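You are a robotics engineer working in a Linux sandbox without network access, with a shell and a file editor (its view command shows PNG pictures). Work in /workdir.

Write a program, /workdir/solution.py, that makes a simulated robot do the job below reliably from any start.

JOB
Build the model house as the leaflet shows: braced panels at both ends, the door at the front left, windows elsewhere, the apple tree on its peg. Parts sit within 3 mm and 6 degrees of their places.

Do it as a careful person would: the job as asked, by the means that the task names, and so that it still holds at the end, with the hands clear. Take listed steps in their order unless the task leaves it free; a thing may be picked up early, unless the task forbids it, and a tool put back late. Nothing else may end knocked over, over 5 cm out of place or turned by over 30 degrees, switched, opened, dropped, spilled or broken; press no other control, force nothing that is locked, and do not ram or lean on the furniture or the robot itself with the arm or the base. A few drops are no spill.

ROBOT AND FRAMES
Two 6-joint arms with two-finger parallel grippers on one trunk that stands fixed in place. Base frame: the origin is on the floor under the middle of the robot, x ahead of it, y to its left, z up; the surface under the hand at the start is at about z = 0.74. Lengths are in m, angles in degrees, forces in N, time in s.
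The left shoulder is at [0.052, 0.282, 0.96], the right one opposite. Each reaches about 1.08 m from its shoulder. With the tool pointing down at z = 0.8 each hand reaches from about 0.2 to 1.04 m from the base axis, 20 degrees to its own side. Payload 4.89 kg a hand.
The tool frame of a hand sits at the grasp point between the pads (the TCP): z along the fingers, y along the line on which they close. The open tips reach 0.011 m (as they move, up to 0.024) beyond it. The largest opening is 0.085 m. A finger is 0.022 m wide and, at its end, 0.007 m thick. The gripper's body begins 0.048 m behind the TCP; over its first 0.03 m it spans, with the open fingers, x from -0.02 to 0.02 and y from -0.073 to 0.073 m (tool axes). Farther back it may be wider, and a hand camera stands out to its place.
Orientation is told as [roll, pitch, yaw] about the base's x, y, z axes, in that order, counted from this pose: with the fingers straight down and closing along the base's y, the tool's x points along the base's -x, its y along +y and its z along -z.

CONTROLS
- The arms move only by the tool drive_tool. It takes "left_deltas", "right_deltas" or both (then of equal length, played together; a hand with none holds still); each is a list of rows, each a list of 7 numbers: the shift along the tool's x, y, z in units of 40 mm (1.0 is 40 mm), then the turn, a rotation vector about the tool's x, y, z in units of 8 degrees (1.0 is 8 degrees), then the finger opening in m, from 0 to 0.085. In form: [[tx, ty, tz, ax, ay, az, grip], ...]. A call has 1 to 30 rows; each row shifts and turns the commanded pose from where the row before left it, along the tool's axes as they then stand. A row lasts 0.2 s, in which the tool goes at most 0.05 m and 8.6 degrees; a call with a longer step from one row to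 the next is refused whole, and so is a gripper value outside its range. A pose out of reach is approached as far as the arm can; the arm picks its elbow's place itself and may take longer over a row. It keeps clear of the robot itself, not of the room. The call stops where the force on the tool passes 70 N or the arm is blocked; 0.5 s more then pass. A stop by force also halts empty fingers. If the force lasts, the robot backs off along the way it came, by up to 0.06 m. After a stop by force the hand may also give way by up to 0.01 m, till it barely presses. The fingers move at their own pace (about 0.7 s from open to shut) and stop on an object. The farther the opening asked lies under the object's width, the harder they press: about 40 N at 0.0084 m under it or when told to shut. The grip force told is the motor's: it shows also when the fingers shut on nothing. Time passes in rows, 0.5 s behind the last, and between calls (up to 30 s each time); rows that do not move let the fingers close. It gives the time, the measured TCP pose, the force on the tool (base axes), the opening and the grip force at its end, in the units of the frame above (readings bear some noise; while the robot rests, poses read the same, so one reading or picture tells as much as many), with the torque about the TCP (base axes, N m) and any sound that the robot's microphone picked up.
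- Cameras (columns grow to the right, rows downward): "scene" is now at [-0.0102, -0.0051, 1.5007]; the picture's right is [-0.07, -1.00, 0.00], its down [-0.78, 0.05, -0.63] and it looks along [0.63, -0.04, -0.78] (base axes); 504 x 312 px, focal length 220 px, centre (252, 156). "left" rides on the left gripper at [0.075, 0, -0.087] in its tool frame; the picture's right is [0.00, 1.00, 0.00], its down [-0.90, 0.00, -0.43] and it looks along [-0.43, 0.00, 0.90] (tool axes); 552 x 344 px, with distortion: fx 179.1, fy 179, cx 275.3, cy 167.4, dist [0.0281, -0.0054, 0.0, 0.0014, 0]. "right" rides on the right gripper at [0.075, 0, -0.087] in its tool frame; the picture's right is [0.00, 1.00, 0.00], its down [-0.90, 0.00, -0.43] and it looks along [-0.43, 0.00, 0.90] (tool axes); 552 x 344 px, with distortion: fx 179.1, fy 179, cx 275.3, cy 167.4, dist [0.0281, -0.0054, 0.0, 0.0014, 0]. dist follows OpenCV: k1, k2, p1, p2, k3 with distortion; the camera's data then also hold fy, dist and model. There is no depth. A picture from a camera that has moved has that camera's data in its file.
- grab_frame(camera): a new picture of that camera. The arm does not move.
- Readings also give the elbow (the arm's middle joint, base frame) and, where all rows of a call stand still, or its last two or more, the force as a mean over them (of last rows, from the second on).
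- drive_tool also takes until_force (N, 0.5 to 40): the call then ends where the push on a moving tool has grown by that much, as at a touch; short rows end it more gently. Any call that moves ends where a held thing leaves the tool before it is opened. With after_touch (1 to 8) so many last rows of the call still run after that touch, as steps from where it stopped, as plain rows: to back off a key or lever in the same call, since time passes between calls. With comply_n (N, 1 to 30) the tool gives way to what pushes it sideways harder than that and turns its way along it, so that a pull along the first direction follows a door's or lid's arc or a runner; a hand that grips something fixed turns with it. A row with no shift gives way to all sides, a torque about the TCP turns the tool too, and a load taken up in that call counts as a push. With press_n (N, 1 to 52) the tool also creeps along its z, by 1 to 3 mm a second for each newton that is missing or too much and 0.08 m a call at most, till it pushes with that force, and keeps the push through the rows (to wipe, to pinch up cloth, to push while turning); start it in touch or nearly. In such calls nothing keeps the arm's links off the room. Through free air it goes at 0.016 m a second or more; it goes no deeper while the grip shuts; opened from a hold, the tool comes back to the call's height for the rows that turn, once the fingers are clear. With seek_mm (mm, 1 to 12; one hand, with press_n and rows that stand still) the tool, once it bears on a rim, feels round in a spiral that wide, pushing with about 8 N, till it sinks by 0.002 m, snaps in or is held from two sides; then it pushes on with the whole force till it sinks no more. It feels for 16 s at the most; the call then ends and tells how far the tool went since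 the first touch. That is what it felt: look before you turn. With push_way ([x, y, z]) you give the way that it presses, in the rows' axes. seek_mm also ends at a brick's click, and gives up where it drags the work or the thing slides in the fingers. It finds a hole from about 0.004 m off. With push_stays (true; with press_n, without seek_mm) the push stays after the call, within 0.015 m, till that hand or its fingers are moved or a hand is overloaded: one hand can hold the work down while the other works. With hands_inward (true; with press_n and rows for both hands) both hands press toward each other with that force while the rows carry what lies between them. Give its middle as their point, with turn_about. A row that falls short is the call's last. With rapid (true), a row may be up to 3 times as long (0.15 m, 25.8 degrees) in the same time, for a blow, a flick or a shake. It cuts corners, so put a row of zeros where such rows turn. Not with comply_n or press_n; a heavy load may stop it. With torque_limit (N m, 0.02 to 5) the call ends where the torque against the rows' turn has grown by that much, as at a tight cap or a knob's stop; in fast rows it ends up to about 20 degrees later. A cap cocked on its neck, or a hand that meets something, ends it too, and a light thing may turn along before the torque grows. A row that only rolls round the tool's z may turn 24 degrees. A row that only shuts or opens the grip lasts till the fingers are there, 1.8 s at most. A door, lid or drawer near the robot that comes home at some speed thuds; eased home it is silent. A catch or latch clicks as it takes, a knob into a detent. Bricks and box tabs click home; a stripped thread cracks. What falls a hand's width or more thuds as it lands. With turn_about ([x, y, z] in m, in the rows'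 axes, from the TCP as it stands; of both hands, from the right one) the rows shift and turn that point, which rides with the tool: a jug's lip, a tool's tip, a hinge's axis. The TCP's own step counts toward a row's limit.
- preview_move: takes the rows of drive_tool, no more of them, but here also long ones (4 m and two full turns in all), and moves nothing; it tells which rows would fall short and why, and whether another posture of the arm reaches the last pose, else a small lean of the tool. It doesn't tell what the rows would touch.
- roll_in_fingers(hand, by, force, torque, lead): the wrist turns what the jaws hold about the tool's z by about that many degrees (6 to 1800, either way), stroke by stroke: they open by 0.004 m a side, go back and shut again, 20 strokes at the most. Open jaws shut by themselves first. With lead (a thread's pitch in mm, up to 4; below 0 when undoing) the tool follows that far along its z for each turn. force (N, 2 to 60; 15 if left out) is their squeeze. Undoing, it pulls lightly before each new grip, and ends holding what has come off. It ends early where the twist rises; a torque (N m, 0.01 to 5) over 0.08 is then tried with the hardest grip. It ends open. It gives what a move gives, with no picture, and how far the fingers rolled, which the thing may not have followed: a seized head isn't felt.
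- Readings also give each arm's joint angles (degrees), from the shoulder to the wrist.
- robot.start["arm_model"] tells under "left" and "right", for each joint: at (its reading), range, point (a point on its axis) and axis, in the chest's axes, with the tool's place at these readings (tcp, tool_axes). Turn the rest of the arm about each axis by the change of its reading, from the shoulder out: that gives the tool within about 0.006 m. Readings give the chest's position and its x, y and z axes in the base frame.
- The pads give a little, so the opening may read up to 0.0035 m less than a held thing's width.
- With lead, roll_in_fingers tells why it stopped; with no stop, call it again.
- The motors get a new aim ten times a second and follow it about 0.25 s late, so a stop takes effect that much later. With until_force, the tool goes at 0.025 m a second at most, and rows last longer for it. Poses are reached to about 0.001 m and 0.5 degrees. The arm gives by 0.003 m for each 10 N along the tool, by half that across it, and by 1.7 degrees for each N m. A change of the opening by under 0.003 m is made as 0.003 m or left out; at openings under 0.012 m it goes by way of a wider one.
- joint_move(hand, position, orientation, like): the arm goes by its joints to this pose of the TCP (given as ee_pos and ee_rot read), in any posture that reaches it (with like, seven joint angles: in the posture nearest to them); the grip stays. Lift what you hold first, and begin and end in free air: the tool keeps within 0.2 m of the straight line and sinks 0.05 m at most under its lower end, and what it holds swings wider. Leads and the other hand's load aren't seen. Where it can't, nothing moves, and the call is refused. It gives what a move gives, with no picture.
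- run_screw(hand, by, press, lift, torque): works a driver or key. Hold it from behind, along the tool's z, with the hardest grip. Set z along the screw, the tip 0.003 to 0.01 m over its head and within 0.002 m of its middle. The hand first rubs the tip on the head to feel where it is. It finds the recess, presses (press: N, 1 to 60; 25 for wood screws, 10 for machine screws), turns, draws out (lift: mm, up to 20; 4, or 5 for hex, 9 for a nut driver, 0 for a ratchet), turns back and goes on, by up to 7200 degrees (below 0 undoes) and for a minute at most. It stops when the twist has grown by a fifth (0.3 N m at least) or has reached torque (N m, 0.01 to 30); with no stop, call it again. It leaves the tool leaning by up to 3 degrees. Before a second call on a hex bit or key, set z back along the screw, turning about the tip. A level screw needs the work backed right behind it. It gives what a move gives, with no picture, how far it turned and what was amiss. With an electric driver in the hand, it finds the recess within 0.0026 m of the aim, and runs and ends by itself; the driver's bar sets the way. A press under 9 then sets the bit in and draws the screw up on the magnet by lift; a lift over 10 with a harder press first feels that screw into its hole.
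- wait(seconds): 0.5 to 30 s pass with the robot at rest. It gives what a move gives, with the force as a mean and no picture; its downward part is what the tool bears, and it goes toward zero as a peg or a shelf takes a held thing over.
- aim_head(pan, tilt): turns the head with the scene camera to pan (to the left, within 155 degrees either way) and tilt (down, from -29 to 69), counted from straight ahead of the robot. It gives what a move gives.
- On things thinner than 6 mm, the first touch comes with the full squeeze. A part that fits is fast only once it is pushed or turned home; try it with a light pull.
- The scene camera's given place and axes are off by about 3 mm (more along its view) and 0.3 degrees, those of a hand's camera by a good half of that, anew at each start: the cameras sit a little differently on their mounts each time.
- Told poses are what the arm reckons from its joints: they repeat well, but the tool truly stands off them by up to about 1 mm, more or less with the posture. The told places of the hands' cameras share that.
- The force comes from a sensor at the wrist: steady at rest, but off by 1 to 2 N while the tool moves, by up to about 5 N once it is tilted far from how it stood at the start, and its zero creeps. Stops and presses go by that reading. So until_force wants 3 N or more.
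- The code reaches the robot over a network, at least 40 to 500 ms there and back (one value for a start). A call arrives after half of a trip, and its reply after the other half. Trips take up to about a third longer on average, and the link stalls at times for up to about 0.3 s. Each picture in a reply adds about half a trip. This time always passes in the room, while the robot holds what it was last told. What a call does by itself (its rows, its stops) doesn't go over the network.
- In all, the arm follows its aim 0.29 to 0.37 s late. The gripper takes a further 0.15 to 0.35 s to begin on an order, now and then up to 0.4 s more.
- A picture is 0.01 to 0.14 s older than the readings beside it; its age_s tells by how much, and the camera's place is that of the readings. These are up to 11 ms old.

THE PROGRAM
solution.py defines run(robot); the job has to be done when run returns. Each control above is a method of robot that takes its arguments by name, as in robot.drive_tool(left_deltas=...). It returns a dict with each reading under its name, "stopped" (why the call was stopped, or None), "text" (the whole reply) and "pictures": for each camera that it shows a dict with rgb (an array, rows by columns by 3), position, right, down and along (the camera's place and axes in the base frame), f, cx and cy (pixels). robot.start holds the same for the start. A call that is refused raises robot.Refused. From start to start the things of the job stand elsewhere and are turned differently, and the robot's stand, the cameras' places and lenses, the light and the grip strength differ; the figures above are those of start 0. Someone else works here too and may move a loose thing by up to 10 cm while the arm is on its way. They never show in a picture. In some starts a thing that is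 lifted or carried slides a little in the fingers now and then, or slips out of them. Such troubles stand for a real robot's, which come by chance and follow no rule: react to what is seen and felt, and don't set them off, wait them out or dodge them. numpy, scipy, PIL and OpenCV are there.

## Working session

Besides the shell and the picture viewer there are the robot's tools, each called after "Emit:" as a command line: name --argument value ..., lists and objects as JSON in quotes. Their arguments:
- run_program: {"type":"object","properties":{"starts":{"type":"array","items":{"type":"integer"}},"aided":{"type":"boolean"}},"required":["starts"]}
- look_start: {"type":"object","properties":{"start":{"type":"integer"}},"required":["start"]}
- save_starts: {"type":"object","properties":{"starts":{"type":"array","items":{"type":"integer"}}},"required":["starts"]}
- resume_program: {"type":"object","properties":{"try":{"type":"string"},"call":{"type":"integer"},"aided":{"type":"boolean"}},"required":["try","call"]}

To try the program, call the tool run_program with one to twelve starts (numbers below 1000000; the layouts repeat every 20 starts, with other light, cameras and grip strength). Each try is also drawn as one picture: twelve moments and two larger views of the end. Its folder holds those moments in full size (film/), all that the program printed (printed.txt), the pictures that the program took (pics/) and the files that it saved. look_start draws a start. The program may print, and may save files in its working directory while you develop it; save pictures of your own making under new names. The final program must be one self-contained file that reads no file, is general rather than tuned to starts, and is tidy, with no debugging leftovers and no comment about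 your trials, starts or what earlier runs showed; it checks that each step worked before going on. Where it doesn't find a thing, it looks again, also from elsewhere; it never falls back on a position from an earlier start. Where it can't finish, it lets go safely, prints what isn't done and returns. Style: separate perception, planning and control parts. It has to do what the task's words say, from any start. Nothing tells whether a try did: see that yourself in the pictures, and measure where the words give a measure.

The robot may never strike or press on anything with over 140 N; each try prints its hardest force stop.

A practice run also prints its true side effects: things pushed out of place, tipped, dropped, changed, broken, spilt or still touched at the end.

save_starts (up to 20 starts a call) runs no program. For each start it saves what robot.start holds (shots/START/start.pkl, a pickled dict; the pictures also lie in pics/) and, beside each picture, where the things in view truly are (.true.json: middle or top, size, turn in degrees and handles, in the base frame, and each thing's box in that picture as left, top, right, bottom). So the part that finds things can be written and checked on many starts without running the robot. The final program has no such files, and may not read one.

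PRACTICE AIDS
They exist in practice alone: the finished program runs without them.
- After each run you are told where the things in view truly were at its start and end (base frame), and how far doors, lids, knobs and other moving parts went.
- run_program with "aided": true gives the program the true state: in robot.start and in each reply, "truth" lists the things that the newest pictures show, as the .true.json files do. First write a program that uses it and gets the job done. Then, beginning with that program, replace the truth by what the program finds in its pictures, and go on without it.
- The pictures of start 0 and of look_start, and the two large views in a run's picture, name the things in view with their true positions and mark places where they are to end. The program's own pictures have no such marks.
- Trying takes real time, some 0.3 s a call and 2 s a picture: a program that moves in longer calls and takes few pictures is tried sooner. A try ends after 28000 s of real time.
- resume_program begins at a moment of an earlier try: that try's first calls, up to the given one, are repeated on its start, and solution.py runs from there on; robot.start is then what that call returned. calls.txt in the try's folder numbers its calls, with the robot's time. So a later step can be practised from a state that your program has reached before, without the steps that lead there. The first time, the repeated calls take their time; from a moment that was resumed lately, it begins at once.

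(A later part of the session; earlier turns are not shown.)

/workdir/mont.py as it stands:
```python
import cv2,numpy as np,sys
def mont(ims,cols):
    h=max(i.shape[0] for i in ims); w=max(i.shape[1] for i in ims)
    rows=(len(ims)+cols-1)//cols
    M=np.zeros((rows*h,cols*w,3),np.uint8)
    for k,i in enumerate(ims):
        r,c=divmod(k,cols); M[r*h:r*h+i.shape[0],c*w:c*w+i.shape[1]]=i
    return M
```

View /workdir/v/end037.png

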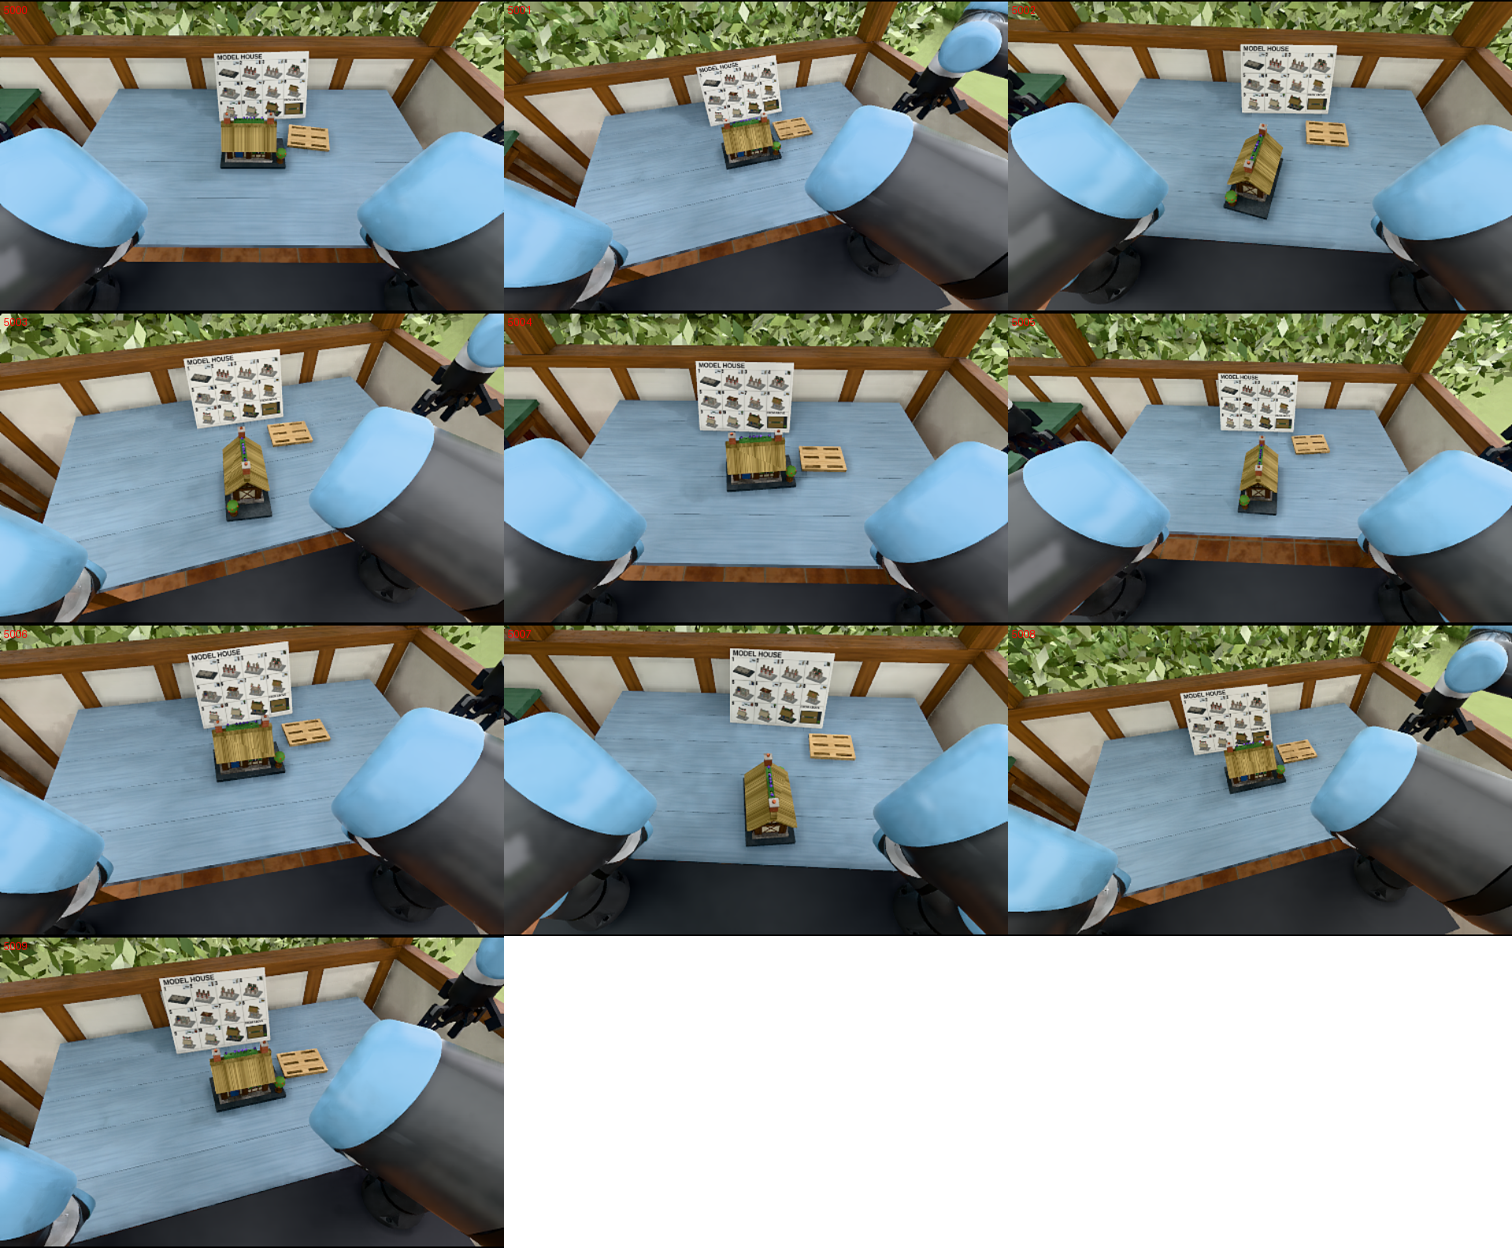

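```bash
cd /workdir && grep -n "did not get where" -B25 -A5 solution.py | head -120; head -c 1500 runs/037_start5003/calls.txt; wc -l runs/037_start5003/calls.txt
```

```text
1835-            if reply["stopped"] and "blocked" in reply["stopped"]:
1836-                self.blocked_at.append(self.pose)
1837-            if reply["stopped"]:
1838-                return reply["stopped"]
1839-        return None
1840-
1841-    def report_slip(self):
1842-        """Gives up a load that has slipped; if the fingers have caught it again, it is set down on the spot."""
1843-        part, place = self.load, self.load.middle()
1844-        self.load = part.pose = None
1845-        self.read(self.robot.wait(seconds=1.5))
1846-        if self.width > 0.002:
1847-            self.set_down()
1848-        raise Mishap(f"the {part.kind.name} slipped out of the fingers", part, place=place)
1849-
1850-    def go(self, *goals, gently=False):
1851-        """Moves through what should be free air, the last leg gently if asked; failing that, it feels its way back."""
1852-        way = [self.pose, *goals]
1853-        stopped = (self.drive(goals[:-1]) or self.creep(goals[-1])) if gently else self.drive(goals)
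1854-        if not stopped and not self.near(goals[-1], 0.002, 1) and self.near(goals[-1], 0.02, 8):
1855-            stopped = self.creep(goals[-1])
1856-        if stopped or not self.near(goals[-1], 0.005, 3):
1857-            place = self.pose[:3, 3]
1858-            leg = np.argmin([apart(a, self.pose) + apart(self.pose, b) - apart(a, b) for a, b in zip(way, goals)])
1859-            self.creep(*reversed(way[1:leg + 1] or way[:1]))
1860:            raise Mishap(f"the {self.side} hand did not get where it was sent", self.load, place=place)
1861-
1862-    def creep(self, *goals):
1863-        """Moves slowly where no touch is expected, and gives the reason if it was stopped."""
1864-        return self.drive(goals, 0.005, until_force=8)
1865-
1 5.5 s drive_tool
2 7.7 s drive_tool
3 7.8 s grab_frame
4 11.3 s drive_tool
5 11.4 s grab_frame
6 15.1 s drive_tool
7 15.2 s grab_frame
8 18.4 s drive_tool
9 18.5 s grab_frame
10 24.3 s drive_tool
11 25.2 s drive_tool
12 28.7 s drive_tool
13 29.6 s drive_tool
14 29.7 s grab_frame
15 33.0 s drive_tool
16 33.1 s grab_frame
17 36.9 s drive_tool
18 37.0 s grab_frame
19 40.1 s drive_tool
20 40.2 s grab_frame
21 73.7 s drive_tool
22 74.7 s drive_tool
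23 74.8 s grab_frame
24 78.8 s drive_tool
25 79.0 s grab_frame
26 83.0 s drive_tool
27 83.1 s grab_frame
28 87.2 s drive_tool
29 87.3 s grab_frame
30 94.3 s drive_tool
31 96.4 s drive_tool
32 96.5 s grab_frame
33 101.6 s drive_tool
34 101.8 s grab_frame
35 107.1 s drive_tool
36 107.2 s grab_frame
37 114.8 s drive_tool
38 116.9 s drive_tool
39 123.8 s drive_tool
40 125.3 s drive_tool
41 126.3 s drive_tool
42 126.4 s grab_frame
43 130.4 s drive_tool
44 130.5 s grab_frame
45 134.6 s drive_tool
46 134.7 s grab_frame
47 138.8 s drive_tool
48 138.9 s grab_frame
49 145.8 s drive_tool
50 148.0 s drive_tool
51 148.1 s grab_frame
52 153.6 s drive_tool
53 153.6 s grab_frame
54 158.7 s drive_tool
55 158.8 s grab_frame
56 166.4 s drive_tool
57 169.1 s drive_tool
58 169.2 s grab_frame
59 174.1 s drive_tool
60 174.2 s grab_frame
61 179.5 s drive_tool
62 179.6 s grab_frame
63 184.2 s drive_tool
64 184.3 s grab_frame
65 193.7 s drive_tool
66 194.7 s drive_tool
67 194.8 s grab_frame
68 199.7 s drive_tool
69 199.8 s grab_frame
70 203.5 s drive_tool
71 2693 runs/037_start5003/calls.txt
```

Emit:
run_program --starts '[5010,5011,5012,5013,5014,5015,5016,5017,5018,5019]'

```text
start 5010: the program ran to its end; ended at 1071 s after 532 calls; force stops 0; side effects: none; picture: runs/038_start5010/film.png
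truly, at the start (base frame, m): slate base middle [0.609, -0.042, 0.755], turned 111.0 degrees; grooved post middle [0.569, -0.483, 0.783], turned -90.0 degrees; grooved post middle [0.797, -0.065, 0.783], turned -12.0 degrees; grooved post middle [0.619, -0.404, 0.783], turned -170.0 degrees; grooved post middle [0.648, -0.275, 0.783], turned -105.0 degrees; grooved post middle [0.786, 0.013, 0.783], turned 23.0 degrees; grooved post middle [0.504, -0.239, 0.783], turned -90.0 degrees; braced panel middle [0.848, -0.389, 0.779], turned -74.0 degrees; braced panel middle [0.87, -0.289, 0.779], turned -74.0 degrees; window panel middle [0.896, -0.375, 0.779], turned -74.0 degrees; window panel middle [0.8, -0.403, 0.779], turned -74.0 degrees; window panel middle [0.823, -0.303, 0.779], turned -74.0 degrees; door panel middle [0.775, -0.317, 0.779], turned -74.0 degrees; loft floor middle [0.675, 0.215, 0.752], turned -90.0 degrees; gable middle [0.576, -0.346, 0.771], turned -79.0 degrees; gable middle [0.778, -0.502, 0.771], turned -72.0 degrees
truly, at the end (base frame, m): slate base middle [0.609, -0.042, 0.755], turned 111.0 degrees; grooved post middle [0.623, 0.026, 0.801], turned -69.0 degrees; grooved post middle [0.579, -0.072, 0.801], turned 21.0 degrees; grooved post middle [0.678, -0.116, 0.801], turned -69.0 degrees; grooved post middle [0.606, -0.143, 0.801], turned 21.0 degrees; grooved post middle [0.552, -0.002, 0.801], turned -69.0 degrees; braced panel middle [0.587, 0.012, 0.803], turned 21.0 degrees; braced panel middle [0.643, -0.129, 0.803], turned 21.0 degrees; window panel middle [0.565, -0.037, 0.803], turned -69.0 degrees; window panel middle [0.593, -0.107, 0.803], turned -69.0 degrees; loft floor middle [0.615, -0.058, 0.849], turned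 -69.0 degrees; thatched roof middle [0.615, -0.059, 0.889], turned -69.0 degrees; chimney middle [0.588, 0.014, 0.948], turned -158.0 degrees; chimney middle [0.644, -0.131, 0.948], turned 21.0 degrees; iris strip middle [0.615, -0.059, 0.94], turned -69.0 degrees; apple tree middle [0.618, 0.079, 0.794], turned -77.0 degrees
The house is built.

start 5011: the program ran to its end; ended at 1583 s after 648 calls; force stops 0; side effects: none; picture: runs/038_start5011/film.png
truly, at the start (base frame, m): slate base middle [0.523, -0.064, 0.755], turned 8.0 degrees; grooved post middle [0.552, -0.587, 0.783], turned 89.0 degrees; grooved post middle [0.527, -0.34, 0.783], turned -113.0 degrees; grooved post middle [0.83, -0.377, 0.783], turned 44.0 degrees; grooved post middle [0.768, -0.417, 0.783], turned -96.0 degrees; grooved post middle [0.516, -0.197, 0.783], turned 2.0 degrees; grooved post middle [0.581, -0.285, 0.783], turned -120.0 degrees; braced panel middle [0.686, -0.315, 0.779], turned -92.0 degrees; braced panel middle [0.738, -0.226, 0.779], turned -92.0 degrees; window panel middle [0.736, -0.316, 0.779], turned -92.0 degrees; window panel middle [0.636, -0.313, 0.779], turned -92.0 degrees; window panel middle [0.688, -0.225, 0.779], turned -92.0 degrees; door panel middle [0.639, -0.223, 0.779], turned -92.0 degrees; loft floor middle [0.559, 0.201, 0.752], turned 69.0 degrees; gable middle [0.486, -0.396, 0.771], turned -109.0 degrees; gable middle [0.579, -0.523, 0.771], turned -72.0 degrees
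truly, at the end (base frame, m): slate base middle [0.523, -0.064, 0.755], turned 8.0 degrees; grooved post middle [0.586, -0.094, 0.801], turned 96.0 degrees; grooved post middle [0.576, -0.018, 0.801], turned -82.0 degrees; grooved post middle [0.51, -0.104, 0.801], turned 98.0 degrees; grooved post middle [0.435, -0.114, 0.801], turned -82.0 degrees; grooved post middle [0.425, -0.038, 0.801], turned -82.0 degrees; braced panel middle [0.581, -0.056, 0.803], turned -82.0 degrees; braced panel middle [0.431, -0.077, 0.803], turned -82.0 degrees; window panel middle [0.548, -0.098, 0.803], turned 8.0 degrees; door panel middle [0.473, -0.109, 0.803], turned 8.0 degrees; loft floor middle [0.506, -0.066, 0.849], turned 8.0 degrees; gable middle [0.431, -0.077, 0.874], turned 8.0 degrees; gable middle [0.582, -0.056, 0.874], turned 8.0 degrees; thatched roof middle [0.505, -0.067, 0.889], turned -172.0 degrees; chimney middle [0.428, -0.077, 0.948], turned 8.0 degrees; chimney middle [0.583, -0.056, 0.948], turned 8.0 degrees
Looking again: the ridge strip has been moved.
Looking again: the braced panel has been moved.
Looking again: the chimney slipped out of the fingers.
The house is built.

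start 5012: the program ran to its end; ended at 1200 s after 577 calls; force stops 0; side effects: none; picture: runs/038_start5012/film.png
truly, at the start (base frame, m): slate base middle [0.56, -0.148, 0.755], turned 88.0 degrees; grooved post middle [0.506, -0.327, 0.783], turned -104.0 degrees; grooved post middle [0.669, -0.604, 0.783], turned 62.0 degrees; grooved post middle [0.588, -0.354, 0.783], turned -146.0 degrees; grooved post middle [0.459, -0.315, 0.783], turned 130.0 degrees; grooved post middle [0.936, -0.41, 0.783], turned -137.0 degrees; grooved post middle [0.89, -0.529, 0.783], turned -10.0 degrees; braced panel middle [0.715, -0.45, 0.779], turned -90.0 degrees; braced panel middle [0.765, -0.36, 0.779], turned -90.0 degrees; window panel middle [0.765, -0.45, 0.779], turned -90.0 degrees; window panel middle [0.665, -0.45, 0.779], turned -90.0 degrees; window panel middle [0.715, -0.36, 0.779], turned -90.0 degrees; door panel middle [0.665, -0.36, 0.779], turned -90.0 degrees; loft floor middle [0.506, 0.135, 0.752], turned 2.0 degrees; gable middle [0.531, -0.555, 0.771], turned -89.0 degrees; gable middle [0.754, -0.541, 0.771], turned -114.0 degrees
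truly, at the end (base frame, m): slate base middle [0.56, -0.148, 0.755], turned 88.0 degrees; grooved post middle [0.518, -0.24, 0.801], turned -92.0 degrees; grooved post middle [0.524, -0.088, 0.801], turned -92.0 degrees; grooved post middle [0.521, -0.164, 0.801], turned 178.0 degrees; grooved post middle [0.594, -0.243, 0.801], turned -92.0 degrees; grooved post middle [0.6, -0.091, 0.801], turned -2.0 degrees; braced panel middle [0.562, -0.09, 0.803], turned -2.0 degrees; braced panel middle [0.557, -0.242, 0.803], turned -2.0 degrees; window panel middle [0.523, -0.126, 0.803], turned -93.0 degrees; window panel middle [0.52, -0.202, 0.803], turned -92.0 degrees; loft floor middle [0.559, -0.166, 0.849], turned -92.0 degrees; gable middle [0.556, -0.242, 0.874], turned -92.0 degrees; thatched roof middle [0.559, -0.167, 0.889], turned -92.0 degrees; chimney middle [0.556, -0.245, 0.948], turned 88.0 degrees; chimney middle [0.562, -0.09, 0.948], turned 88.0 degrees; iris strip middle [0.559, -0.168, 0.94], turned 88.0 degrees
Looking again: the roof is not where it should be.
The house is built.

start 5013: the program ran to its end; ended at 1427 s after 565 calls; force stops 0; side effects: none; picture: runs/038_start5013/film.png
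truly, at the start (base frame, m): slate base middle [0.456, -0.064, 0.755], turned 173.0 degrees; grooved post middle [0.459, -0.239, 0.783], turned 28.0 degrees; grooved post middle [0.871, -0.357, 0.783], turned 108.0 degrees; grooved post middle [0.793, -0.393, 0.783], turned -126.0 degrees; grooved post middle [0.551, -0.233, 0.783], turned -167.0 degrees; grooved post middle [0.512, -0.529, 0.783], turned -32.0 degrees; grooved post middle [0.508, -0.264, 0.783], turned -84.0 degrees; braced panel middle [0.671, -0.368, 0.779], turned -95.0 degrees; braced panel middle [0.729, -0.283, 0.779], turned -95.0 degrees; window panel middle [0.721, -0.373, 0.779], turned -95.0 degrees; window panel middle [0.621, -0.363, 0.779], turned -95.0 degrees; window panel middle [0.679, -0.278, 0.779], turned -95.0 degrees; door panel middle [0.63, -0.274, 0.779], turned -95.0 degrees; loft floor middle [0.429, 0.158, 0.752], turned -102.0 degrees; gable middle [0.434, -0.417, 0.771], turned -99.0 degrees; gable middle [0.602, -0.477, 0.771], turned -94.0 degrees
truly, at the end (base frame, m): slate base middle [0.456, -0.064, 0.755], turned 173.0 degrees; grooved post middle [0.544, -0.113, 0.801], turned 82.0 degrees; grooved post middle [0.403, -0.018, 0.801], turned 173.0 degrees; grooved post middle [0.468, -0.103, 0.801], turned 173.0 degrees; grooved post middle [0.393, -0.094, 0.801], turned -98.0 degrees; braced panel middle [0.398, -0.055, 0.803], turned -97.0 degrees; window panel middle [0.431, -0.099, 0.803], turned -7.0 degrees; window panel middle [0.506, -0.108, 0.803], turned -8.0 degrees; loft floor middle [0.474, -0.066, 0.849], turned 173.0 degrees; thatched roof middle [0.475, -0.066, 0.889], turned 173.0 degrees; chimney middle [0.735, 0.401, 0.761], turned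 175.0 degrees; chimney middle [0.455, 0.482, 0.761], turned 116.0 degrees; iris strip middle [0.474, -0.065, 0.94], turned 173.0 degrees; apple tree middle [0.763, -0.14, 0.776], turned 145.0 degrees
Looking again: the chimney is not where it should be.
Looking again: the roof is not where it should be.
Stopped: the braced panel is nowhere to be seen.
Not in place: 5 x post.
Not in place: 2 x braced panel.
Not in place: 3 x window panel.
Not in place: 1 x door panel.
Not in place: 1 x loft floor.
Not in place: 2 x gable.
Not in place: 1 x roof.
Not in place: 2 x chimney.
Not in place: 1 x apple tree.

start 5014: the program ran to its end; ended at 1124 s after 524 calls; force stops 0; side effects: none; picture: runs/038_start5014/film.png
truly, at the start (base frame, m): slate base middle [0.615, -0.002, 0.755], turned -90.0 degrees; grooved post middle [0.508, -0.216, 0.783], turned 93.0 degrees; grooved post middle [0.613, -0.406, 0.783], turned -179.0 degrees; grooved post middle [0.718, -0.436, 0.783], turned -136.0 degrees; grooved post middle [0.446, -0.106, 0.783], turned -177.0 degrees; grooved post middle [0.458, -0.392, 0.783], turned 73.0 degrees; grooved post middle [0.538, -0.171, 0.783], turned -49.0 degrees; braced panel middle [0.693, -0.294, 0.779], turned -85.0 degrees; braced panel middle [0.735, -0.2, 0.779], turned -85.0 degrees; window panel middle [0.743, -0.29, 0.779], turned -85.0 degrees; window panel middle [0.643, -0.299, 0.779], turned -85.0 degrees; window panel middle [0.685, -0.205, 0.779], turned -85.0 degrees; door panel middle [0.635, -0.209, 0.779], turned -85.0 degrees; loft floor middle [0.52, 0.218, 0.752], turned -174.0 degrees; gable middle [0.487, -0.332, 0.771], turned -95.0 degrees; gable middle [0.828, -0.394, 0.771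], turned -61.0 degrees
truly, at the end (base frame, m): slate base middle [0.615, -0.002, 0.755], turned -90.0 degrees; grooved post middle [0.653, -0.061, 0.801], turned 90.0 degrees; grooved post middle [0.577, 0.091, 0.801], turned -90.0 degrees; grooved post middle [0.577, -0.06, 0.801], turned -90.0 degrees; grooved post middle [0.577, 0.016, 0.801], turned 90.0 degrees; braced panel middle [0.615, -0.06, 0.803], turned -1.0 degrees; window panel middle [0.577, -0.022, 0.803], turned -90.0 degrees; door panel middle [0.577, 0.054, 0.803], turned -90.0 degrees; loft floor middle [0.615, 0.015, 0.849], turned 90.0 degrees; gable middle [0.615, -0.061, 0.874], turned -90.0 degrees; thatched roof middle [0.615, 0.015, 0.889], turned -90.0 degrees; chimney middle [0.615, 0.093, 0.948], turned 0.0 degrees; chimney middle [0.615, -0.063, 0.948], turned -180.0 degrees; iris strip middle [0.615, 0.015, 0.94], turned 90.0 degrees; apple tree middle [0.563, -0.113, 0.794], turned -34.0 degrees
The house is built.

start 5015: the program ran to its end; ended at 1308 s after 596 calls; force stops 0; side effects: none; picture: runs/038_start5015/film.png
truly, at the start (base frame, m): slate base middle [0.392, -0.059, 0.755], turned 167.0 degrees; grooved post middle [0.522, -0.212, 0.783], turned -56.0 degrees; grooved post middle [0.493, -0.484, 0.783], turned 93.0 degrees; grooved post middle [0.418, -0.481, 0.783], turned -10.0 degrees; grooved post middle [0.748, -0.508, 0.783], turned -94.0 degrees; grooved post middle [0.76, -0.212, 0.783], turned 75.0 degrees; grooved post middle [0.357, -0.278, 0.783], turned 34.0 degrees; braced panel middle [0.648, -0.396, 0.779], turned -77.0 degrees; braced panel middle [0.676, -0.297, 0.779], turned -77.0 degrees; window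 panel middle [0.696, -0.385, 0.779], turned -77.0 degrees; window panel middle [0.599, -0.408, 0.779], turned -77.0 degrees; window panel middle [0.627, -0.309, 0.779], turned -77.0 degrees; door panel middle [0.579, -0.32, 0.779], turned -77.0 degrees; loft floor middle [0.47, 0.187, 0.752], turned 6.0 degrees; gable middle [0.457, -0.412, 0.771], turned -90.0 degrees; gable middle [0.591, -0.496, 0.771], turned -69.0 degrees
truly, at the end (base frame, m): slate base middle [0.392, -0.059, 0.755], turned 167.0 degrees; grooved post middle [0.475, -0.118, 0.801], turned -13.0 degrees; grooved post middle [0.344, -0.009, 0.801], turned -13.0 degrees; grooved post middle [0.327, -0.083, 0.801], turned 77.0 degrees; grooved post middle [0.401, -0.101, 0.801], turned 77.0 degrees; braced panel middle [0.336, -0.046, 0.803], turned -104.0 degrees; window panel middle [0.364, -0.092, 0.803], turned -14.0 degrees; window panel middle [0.438, -0.109, 0.803], turned -13.0 degrees; loft floor middle [0.41, -0.063, 0.849], turned -14.0 degrees; thatched roof middle [0.409, -0.063, 0.889], turned 166.0 degrees; chimney middle [0.484, -0.081, 0.948], turned 76.0 degrees; chimney middle [0.334, -0.044, 0.948], turned 166.0 degrees; iris strip middle [0.409, -0.062, 0.94], turned 166.0 degrees; apple tree middle [0.296, 0.016, 0.794], turned -130.0 degrees
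The house is built.

start 5016: the program ran to its end; ended at 1181 s after 583 calls; force stops 0; side effects: none; picture: runs/038_start5016/film.png
truly, at the start (base frame, m): slate base middle [0.555, -0.084, 0.755], turned -4.0 degrees; grooved post middle [0.56, -0.288, 0.783], turned -62.0 degrees; grooved post middle [0.536, -0.44, 0.783], turned -125.0 degrees; grooved post middle [0.511, -0.221, 0.783], turned 166.0 degrees; grooved post middle [0.375, -0.353, 0.783], turned -138.0 degrees; grooved post middle [0.846, -0.368, 0.783], turned -30.0 degrees; grooved post middle [0.725, -0.266, 0.783], turned -56.0 degrees; braced panel middle [0.662, -0.436, 0.779], turned -94.0 degrees; braced panel middle [0.719, -0.35, 0.779], turned -94.0 degrees; window panel middle [0.712, -0.44, 0.779], turned -94.0 degrees; window panel middle [0.613, -0.432, 0.779], turned -94.0 degrees; window panel middle [0.669, -0.346, 0.779], turned -94.0 degrees; door panel middle [0.619, -0.343, 0.779], turned -94.0 degrees; loft floor middle [0.55, 0.134, 0.752], turned 1.0 degrees; gable middle [0.578, -0.574, 0.771], turned -107.0 degrees; gable middle [0.846, -0.576, 0.771], turned -83.0 degrees
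truly, at the end (base frame, m): slate base middle [0.555, -0.084, 0.755], turned -4.0 degrees; grooved post middle [0.535, -0.12, 0.801], turned -94.0 degrees; grooved post middle [0.464, -0.039, 0.801], turned 177.0 degrees; grooved post middle [0.459, -0.115, 0.801], turned -95.0 degrees; grooved post middle [0.611, -0.126, 0.801], turned -4.0 degrees; braced panel middle [0.462, -0.077, 0.803], turned -94.0 degrees; window panel middle [0.572, -0.124, 0.803], turned -4.0 degrees; door panel middle [0.497, -0.117, 0.803], turned -4.0 degrees; loft floor middle [0.538, -0.082, 0.849], turned -4.0 degrees; gable middle [0.463, -0.076, 0.874], turned -5.0 degrees; thatched roof middle [0.538, -0.082, 0.889], turned 175.0 degrees; chimney middle [0.46, -0.076, 0.948], turned 175.0 degrees; chimney middle [0.615, -0.089, 0.948], turned 85.0 degrees; iris strip middle [0.538, -0.082, 0.94], turned -4.0 degrees; apple tree middle [0.661, -0.143, 0.794], turned -68.0 degrees
The house is built.

start 5017: the program ran to its end; ended at 1190 s after 578 calls; force stops 0; side effects: none; picture: runs/038_start5017/film.png
truly, at the start (base frame, m): slate base middle [0.571, -0.009, 0.755], turned -92.0 degrees; grooved post middle [0.442, -0.298, 0.783], turned 54.0 degrees; grooved post middle [0.541, -0.494, 0.783], turned 163.0 degrees; grooved post middle [0.331, -0.27, 0.783], turned 97.0 degrees; grooved post middle [0.747, 0.008, 0.783], turned -86.0 degrees; grooved post middle [0.745, -0.156, 0.783], turned 40.0 degrees; grooved post middle [0.502, -0.311, 0.783], turned -156.0 degrees; braced panel middle [0.677, -0.329, 0.779], turned -85.0 degrees; braced panel middle [0.718, -0.235, 0.779], turned -85.0 degrees; window panel middle [0.727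, -0.325, 0.779], turned -85.0 degrees; window panel middle [0.627, -0.334, 0.779], turned -85.0 degrees; window panel middle [0.669, -0.24, 0.779], turned -85.0 degrees; door panel middle [0.619, -0.245, 0.779], turned -85.0 degrees; loft floor middle [0.342, 0.195, 0.752], turned 2.0 degrees; gable middle [0.544, -0.425, 0.771], turned -69.0 degrees; gable middle [0.754, -0.413, 0.771], turned -85.0 degrees
truly, at the end (base frame, m): slate base middle [0.571, -0.009, 0.755], turned -92.0 degrees; grooved post middle [0.536, 0.085, 0.801], turned 88.0 degrees; grooved post middle [0.531, -0.067, 0.801], turned 178.0 degrees; grooved post middle [0.533, 0.01, 0.801], turned 89.0 degrees; grooved post middle [0.607, -0.069, 0.801], turned -92.0 degrees; braced panel middle [0.569, -0.068, 0.803], turned -2.0 degrees; window panel middle [0.533, -0.029, 0.803], turned -91.0 degrees; door panel middle [0.535, 0.048, 0.803], turned -92.0 degrees; loft floor middle [0.572, 0.008, 0.849], turned -92.0 degrees; gable middle [0.569, -0.068, 0.874], turned -92.0 degrees; thatched roof middle [0.571, 0.008, 0.889], turned -92.0 degrees; chimney middle [0.569, -0.07, 0.948], turned -2.0 degrees; chimney middle [0.575, 0.085, 0.948], turned -2.0 degrees; iris strip middle [0.572, 0.008, 0.94], turned -92.0 degrees; apple tree middle [0.516, -0.118, 0.794], turned -80.0 degrees
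The house is built.

start 5018: the program ran to its end; ended at 1102 s after 519 calls; force stops 0; side effects: none; picture: runs/038_start5018/film.png
truly, at the start (base frame, m): slate base middle [0.565, 0.048, 0.755], turned -90.0 degrees; grooved post middle [0.533, -0.168, 0.783], turned 173.0 degrees; grooved post middle [0.442, -0.206, 0.783], turned 74.0 degrees; grooved post middle [0.644, -0.396, 0.783], turned 113.0 degrees; grooved post middle [0.782, -0.045, 0.783], turned 121.0 degrees; grooved post middle [0.443, 0.139, 0.783], turned -167.0 degrees; grooved post middle [0.738, -0.333, 0.783], turned 138.0 degrees; braced panel middle [0.692, -0.241, 0.779], turned -91.0 degrees; braced panel middle [0.743, -0.152, 0.779], turned -91.0 degrees; window panel middle [0.742, -0.242, 0.779], turned -91.0 degrees; window panel middle [0.642, -0.24, 0.779], turned -91.0 degrees; window panel middle [0.693, -0.151, 0.779], turned -91.0 degrees; door panel middle [0.643, -0.15, 0.779], turned -91.0 degrees; loft floor middle [0.561, 0.306, 0.752], turned -84.0 degrees; gable middle [0.539, -0.377, 0.771], turned -64.0 degrees; gable middle [0.742, -0.392, 0.771], turned -77.0 degrees
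truly, at the end (base frame, m): slate base middle [0.565, 0.048, 0.755], turned -90.0 degrees; grooved post middle [0.527, 0.141, 0.801], turned 90.0 degrees; grooved post middle [0.527, -0.011, 0.801], turned -180.0 degrees; grooved post middle [0.603, -0.011, 0.801], turned 90.0 degrees; grooved post middle [0.527, 0.065, 0.801], turned 180.0 degrees; braced panel middle [0.566, -0.012, 0.803], turned 0.0 degrees; window panel middle [0.526, 0.026, 0.803], turned -90.0 degrees; door panel middle [0.527, 0.102, 0.803], turned -90.0 degrees; loft floor middle [0.565, 0.065, 0.849], turned -90.0 degrees; gable middle [0.565, -0.011, 0.874], turned -90.0 degrees; thatched roof middle [0.565, 0.064, 0.889], turned -90.0 degrees; chimney middle [0.565, 0.142, 0.948], turned 0.0 degrees; chimney middle [0.565, -0.014, 0.948], turned 90.0 degrees; iris strip middle [0.564, 0.064, 0.94], turned 90.0 degrees; apple tree middle [0.513, -0.063, 0.794], turned -72.0 degrees
The house is built.

start 5019: the program ran to its end; ended at 1649 s after 810 calls; force stops 0; side effects: none; picture: runs/038_start5019/film.png
truly, at the start (base frame, m): slate base middle [0.514, -0.034, 0.755], turned 161.0 degrees; grooved post middle [0.845, -0.03, 0.783], turned 21.0 degrees; grooved post middle [0.518, -0.221, 0.783], turned 6.0 degrees; grooved post middle [0.441, -0.247, 0.783], turned -149.0 degrees; grooved post middle [0.786, -0.453, 0.783], turned 130.0 degrees; grooved post middle [0.825, -0.178, 0.783], turned 69.0 degrees; grooved post middle [0.435, -0.351, 0.783], turned 111.0 degrees; braced panel middle [0.765, -0.35, 0.779], turned -90.0 degrees; braced panel middle [0.815, -0.26, 0.779], turned -90.0 degrees; window panel middle [0.815, -0.35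, 0.779], turned -90.0 degrees; window panel middle [0.715, -0.35, 0.779], turned -90.0 degrees; window panel middle [0.765, -0.26, 0.779], turned -90.0 degrees; door panel middle [0.715, -0.26, 0.779], turned -90.0 degrees; loft floor middle [0.515, 0.236, 0.752], turned 29.0 degrees; gable middle [0.656, -0.426, 0.771], turned -81.0 degrees; gable middle [0.752, -0.535, 0.771], turned -65.0 degrees
truly, at the end (base frame, m): slate base middle [0.513, -0.035, 0.755], turned 162.0 degrees; grooved post middle [0.446, -0.053, 0.801], turned -18.0 degrees; grooved post middle [0.591, -0.1, 0.801], turned -18.0 degrees; grooved post middle [0.518, -0.076, 0.801], turned -108.0 degrees; grooved post middle [0.47, 0.019, 0.801], turned 162.0 degrees; braced panel middle [0.458, -0.017, 0.803], turned -108.0 degrees; window panel middle [0.482, -0.064, 0.803], turned -18.0 degrees; window panel middle [0.555, -0.088, 0.803], turned -18.0 degrees; loft floor middle [0.53, -0.04, 0.849], turned -18.0 degrees; thatched roof middle [0.53, -0.04, 0.889], turned 163.0 degrees; chimney middle [0.605, -0.063, 0.948], turned -17.0 degrees; chimney middle [0.456, -0.017, 0.948], turned -18.0 degrees; iris strip middle [0.53, -0.039, 0.94], turned 163.0 degrees; apple tree middle [0.424, 0.049, 0.794], turned 31.0 degrees
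Looking again: the right hand did not get where it was sent.
Looking again: the post does not go into its place.
Looking again: the chimney slipped out of the fingers.
The house is built.
```

View /workdir/runs/038_start5013/film.png

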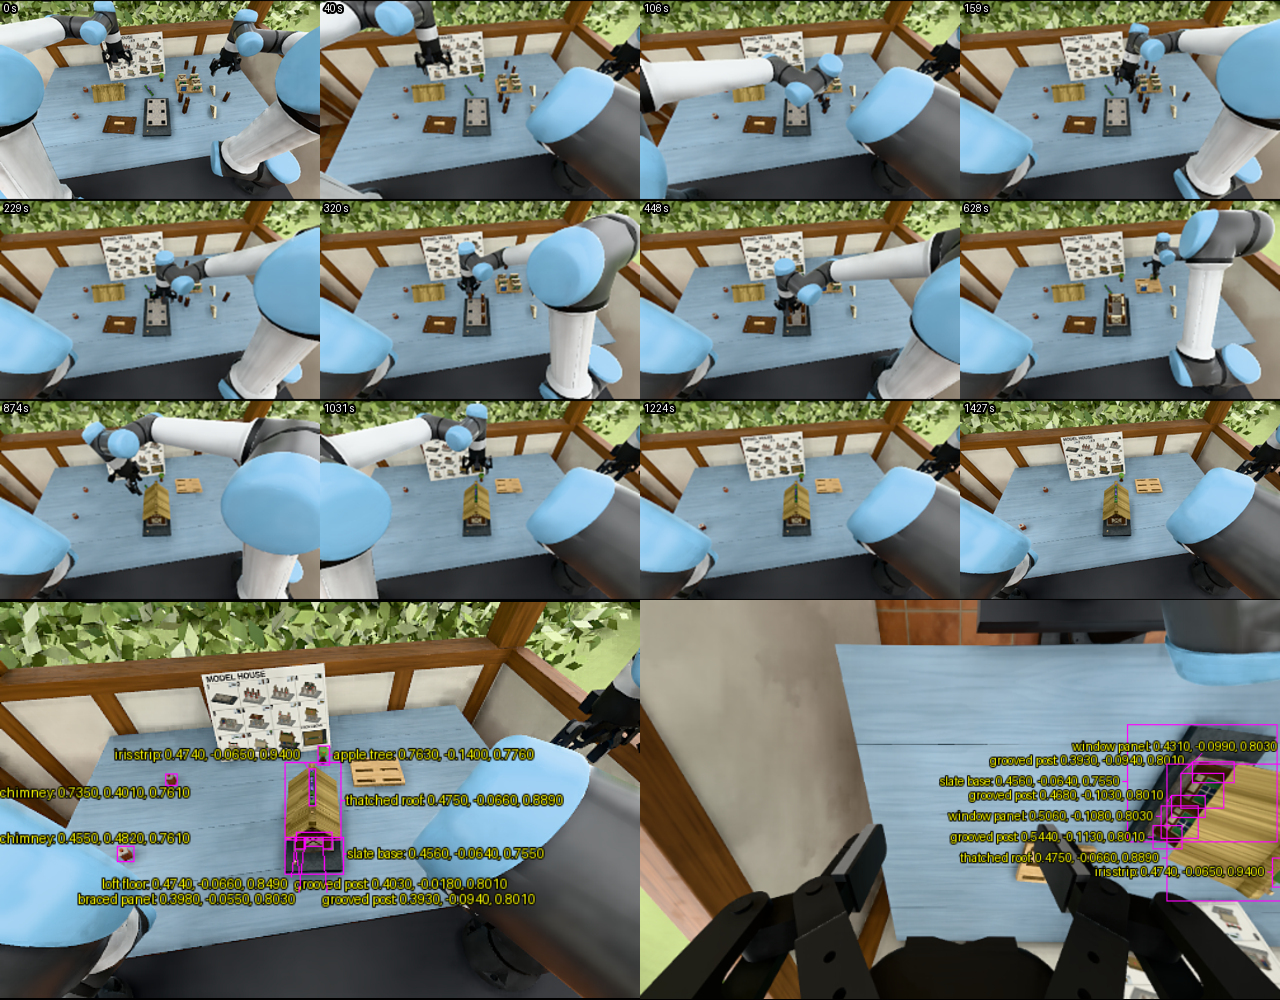

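```bash
cd /workdir && ls src && wc -l src/* && cat build.py && cat dev.py && cat mkres.py && cat t_sim.py | head -70; tail -70 runs/038_start5013/calls.txt | tr '\n' ';'; ls runs/038_start5013/pics | grep png | tail -50 | tr '\n' ' '
```

```text
a_geometry.py
b2_colours.py
b_kit.py
c2_search.py
c3_scene.py
c_perception.py
d2_planning.py
d_kinematics.py
e_control.py
f_job.py
z_debug.py
   339 src/a_geometry.py
    35 src/b2_colours.py
   188 src/b_kit.py
   217 src/c2_search.py
   267 src/c3_scene.py
   287 src/c_perception.py
   384 src/d2_planning.py
    57 src/d_kinematics.py
   127 src/e_control.py
   420 src/f_job.py
    86 src/z_debug.py
  2407 total
import glob,sys
F=sorted(glob.glob('/workdir/src/[a-y]*.py'),key=lambda f:(f.split('/')[-1][0],f.split('/')[-1][1]!='_',f))
if 'final' not in sys.argv: F+=['/workdir/src/z_debug.py']+[a for a in sys.argv[1:]]
s=''.join(open(f).read() for f in F); compile(s,'solution.py','exec'); open('/workdir/solution.py','w').write(s); print(len(s.split('\n')),'lines')
import glob,json,pickle,time,sys
FILES=sorted(glob.glob('/workdir/src/[a-y]*.py'),key=lambda f:(f.split('/')[-1][0],f.split('/')[-1][1]!='_',f))
for _f in FILES: exec(compile(open(_f).read(),_f,'exec'))
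from mont import mont
View.project=lambda self,points: self.pixels(carry(inverse(self.pose),points))
np.set_printoptions(precision=2,suppress=True,linewidth=170)
def loadpic(base):
    p=json.load(open(base+'.json')); p['rgb']=cv2.imread(base+'.png')[:,:,::-1]; return p
_a=unit(np.array([-0.43,0,0.903])); CAMT=frame(np.array([[0,1,0],np.cross(_a,[0,1,0]),_a]).T,(0.075,0,-0.087))
def overlay(view,items,scale=3,crop=None,dots=True):
    im=cv2.resize(np.clip(view.rgb,0,255).astype(np.uint8)[:,:,::-1],None,fx=scale,fy=scale,interpolation=cv2.INTER_CUBIC)
    for shape,pose in items:
        placed=inverse(view.pose)@pose
        pts,n,found,w=trace_edges(view,shape,placed,1.5)
        px=view.pixels(carry(placed,pts))
        for p,f,ww,nn in zip(px,found,w,n):
            c=(0,255,0) if ww>0 and abs((p-f)@nn)<0.7 else (0,0,255)
            if dots: cv2.circle(im,tuple(np.rint(((p+.5)*scale-.5)*16).astype(int)),12,c,-1,cv2.LINE_AA,4)
    if crop:
        c=np.mean([view.project(carry(p,s.middle)) for s,p in items],0)
        x,y=np.clip(c-crop/2,0,view.size-crop).astype(int); im=im[y*scale:(y+crop)*scale,x*scale:(x+crop)*scale]
    return im
def V(path,mount=np.eye(4),w=None):
    p=loadpic('/workdir/runs/'+path); v=View(p,mount,[]); v.w=p.get('w',0.085) if w is None else w; v.p=p
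    v.own=[Thing(hand_at(v.w),v.told@inverse(CAMT))]; return v
PAL=np.array([(220,170,130),(20,50,100),(170,235,250),(90,170,230),(40,160,170),(40,170,40),(170,170,190),(80,70,60),(40,70,200),(200,80,0),(200,50,160),(0,0,0),(255,255,255),(128,0,128)],np.uint8)
def truth(s,cam='scene'): return json.load(open(f'/workdir/shots/{s%20}/pics/000_{cam}.true.json'))['things']

class FakeRobot:
    def __init__(s,n=0): s.start=pickle.load(open(f'/workdir/shots/{n%20}/start.pkl','rb'))
def restore(run,n,B=None):
    """builder state and view of picture n of a run"""
    d=glob.glob(f'/workdir/runs/{run}*')[0]; p=pickle.load(open(f'{d}/p{n:03d}.pkl','rb')); p['rgb']=cv2.imread(f'{d}/p{n:03d}.png')[:,:,::-1]; st=p['state']
    arms=st['arms']; i=0 if p['side']=='right' else 1
    v=View(p,arms[i][2],[Thing(hand_at(a[1]),a[0]) for a in (arms[i],arms[1-i])]); v.state=st; v.arm=i
    if B is not None:
        s=B.scene
        for t,q in zip([s.leaflet,s.base,s.rack]+s.parts,st['poses']): t.pose=q
        if st['table']: s.table=Thing(Shape([box(*(2000*st['table'][1][:2]),(-30,0),TABLE)]),st['table'][0])
        s.seated={SEATS[k]:s.parts[j] for k,j in st['seated'].items()}; s.racked={k:s.parts[j] for k,j in st['racked'].items()}
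        for a,(pose,w,m,h,l) in zip(B.hands.arms,arms): a.pose,a.width,a.mount,a.hold,a.load=pose,w,m,h,(None if l is None else s.parts[l])
    return v
"""python mkres.py RUN PIC [code file]: dev build that goes on from picture PIC of a run; prints the call number"""
import sys,glob,pickle,base64,os
d=glob.glob(f'/workdir/runs/{sys.argv[1]}*')[0]; st=pickle.load(open(f'{d}/p{int(sys.argv[2]):03d}.pkl','rb'))['state']
s0=pickle.load(open('/workdir/shots/%d/start.pkl'%(int(d.split('start')[1].split('_')[0])%20),'rb')); s0={k:v for k,v in s0.items() if k!='pictures'}
open('/workdir/v/res.py','w').write(f'''
import base64
_S0,_S=pickle.loads(base64.b64decode({base64.b64encode(pickle.dumps((s0,st)))!r}))
@hook(Builder,'__init__')
def _(o,B,robot):
    robot=Spy(robot); robot.start=_S0; _st['b']=B; o(B,robot._r if 0 else robot); s=B.scene; _st['calls']=_S['call']; _st['res']=True
    for t,q in zip([s.leaflet,s.base,s.rack]+s.parts,_S['poses']): t.pose=q
    s.table=Thing(Shape([box(*(2000*_S['table'][1][:2]),(-30,0),TABLE)]),_S['table'][0])
    s.seated={{SEATS[k]:s.parts[j] for k,j in _S['seated'].items()}}; s.racked={{k:s.parts[j] for k,j in _S['racked'].items()}}
    for a,(pose,w,m,h,l) in zip(B.hands.arms,_S['arms']): a.pose,a.width,a.mount,a.opening=pose,w,m,min(w,.085); assert l is None
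    B.chores=[]; every=[s.leaflet,s.base,s.rack]+s.parts; B.mishaps=[Mishap(t,*[every[i] for i in I],place=p) for t,I,p in _S.get('mishaps',[])]
''')
os.system('python /workdir/build.py /workdir/v/res.py '+' '.join(sys.argv[3:])); print(os.path.basename(d),'call',st['call'])
"""offline: a part lies at random near the part-built house; plays the planner with perfect moves"""
from dev import *
import multiprocessing as mp
def setup(layout):
    B=Builder(FakeRobot(layout[1])); restore(layout[0],layout[2],B); B.chores=[]; return B
def build_to(B,k):
    sc=B.scene
    for seat in SEATS[:k]:
        if seat in sc.seated: continue
        p=next(p for p in sc.loose() if p.kind is seat.kind); sc.free(p); p.pose=sc.base.pose@seat.pose; sc.seated[seat]=p
    p=next(p for p in sc.loose() if p.kind is SEATS[k].kind); sc.free(p); return p
def play(B,part,k,steps=14):
    sc=B.scene; out=[]
    def attempt(skill,p,move,**d):
        n=skill.__name__; last=move.then or move
        if n=='drag': B.planner.failures[p,'dragged']+=1; p.pose=move.goal; out.append('drag'); return
        sc.free(p); sc.cornered.discard(p); p.pose=last.goal
        if n=='install': sc.seated[d['seat']]=p
        out.append(('' if p is part else p.kind.name[:4].upper()+':')+('inst' if n=='install' else ('hand' if move.then else 'stand' if tilt_of(p.pose)<1 else 'lay')))
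    B.attempt=attempt; B.centre_roof=lambda:False
    for _ in range(steps):
        if all(s in sc.seated for s in SEATS[:k+1]): return out
        try: B.advance()
        except Stuck: return out+['STUCK']
    return out+['LONG']
LAY=[('010_start2', 2, 31), ('010_start3', 3, 31), ('019_start19', 19, 32), ('019_start31', 31, 31), ('020_start20', 20, 33), ('020_start21', 21, 34), ('020_start24', 24, 34)]
def case(a):
    seed,k=a; rng=np.random.default_rng(seed); B=setup(LAY[seed%len(LAY)]); sc=B.scene; part=build_to(B,k); rel=sc.relief([part]).widened(0.002)
    while True:
        rest=part.shape.rests[rng.integers(1,len(part.shape.rests))]; r=rng.uniform(.08,.24); a=rng.uniform(0,6.28); c=sc.base.middle()
        pose=upright(c[0]+r*np.cos(a),c[1]+r*np.sin(a),TABLE_Z,rng.uniform(0,360))@rest; pts=carry(pose,part.shape.cloud)
        if rel.level(pts).max()<TABLE_Z+MM and within(sc.table,pts).min()>0.01: break
    part.pose=pose; t=time.time(); out=play(B,part,k)
    return '%3d %-12s at %s up %s: %s  %.0fs'%(seed,part.kind.name,np.round(pose[:2,3],2),np.round(pose[2,:3],1),' '.join(out),time.time()-t)
if __name__=='__main__':
    ks=[int(x) for x in sys.argv[1].split(',')]; n=int(sys.argv[2])
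    with mp.Pool(2) as P:
        for l in P.imap(case,[(s+100*k,k) for k in ks for s in range(n)]): print(l,flush=True)
496 1158.8 s grab_frame;497 1162.7 s drive_tool;498 1162.8 s grab_frame;499 1166.0 s drive_tool;500 1166.2 s grab_frame;501 1172.1 s drive_tool;502 1173.2 s drive_tool;503 1177.1 s drive_tool;504 1177.2 s grab_frame;505 1180.7 s drive_tool;506 1180.9 s grab_frame;507 1184.8 s drive_tool;508 1184.9 s grab_frame;509 1188.2 s drive_tool;510 1188.4 s grab_frame;511 1224.1 s drive_tool;512 1226.7 s drive_tool;513 1227.8 s drive_tool;514 1227.9 s grab_frame;515 1231.4 s drive_tool;516 1231.6 s grab_frame;517 1235.5 s drive_tool;518 1235.7 s grab_frame;519 1239.0 s drive_tool;520 1239.2 s grab_frame;521 1244.5 s drive_tool;522 1247.0 s drive_tool;523 1248.0 s drive_tool;524 1248.2 s grab_frame;525 1251.7 s drive_tool;526 1251.9 s grab_frame;527 1255.8 s drive_tool;528 1256.0 s grab_frame;529 1259.2 s drive_tool;530 1259.4 s grab_frame;531 1294.5 s drive_tool;532 1298.7 s drive_tool;533 1298.9 s grab_frame;534 1302.4 s drive_tool;535 1302.6 s grab_frame;536 1306.5 s drive_tool;537 1306.6 s grab_frame;538 1309.9 s drive_tool;539 1310.1 s grab_frame;540 1316.0 s drive_tool;541 1320.2 s drive_tool;542 1320.3 s grab_frame;543 1323.8 s drive_tool;544 1324.0 s grab_frame;545 1327.9 s drive_tool;546 1328.1 s grab_frame;547 1331.4 s drive_tool;548 1331.5 s grab_frame;549 1367.3 s drive_tool;550 1374.3 s drive_tool;551 1376.6 s drive_tool;552 1377.6 s drive_tool;553 1377.8 s grab_frame;554 1381.7 s drive_tool;555 1381.8 s grab_frame;556 1385.5 s drive_tool;557 1385.7 s grab_frame;558 1389.2 s drive_tool;559 1389.3 s grab_frame;560 1393.0 s drive_tool;561 1393.2 s grab_frame;562 1397.3 s drive_tool;563 1397.5 s grab_frame;564 1426.0 s drive_tool;565 1427.0 s drive_tool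;494_left.png 497_left.png 500_left.png 504_left.png 506_left.png 508_left.png 510_left.png 513_left.png 515_left.png 517_left.png 519_left.png 522_left.png 528_right.png 530_right.png 532_right.png 534_right.png 538_right.png 540_right.png 542_right.png 544_right.png 546_right.png 548_right.png 551_right.png 553_right.png 557_left.png 559_left.png 561_left.png 563_left.png 568_right.png 570_right.png 572_right.png 574_right.png 578_left.png 580_left.png 582_left.png 584_left.png 588_right.png 590_right.png 592_right.png 594_right.png 597_left.png 599_left.png 601_left.png 603_left.png 609_right.png 611_right.png 613_right.png 615_right.png 617_right.png 619_right.png 
```

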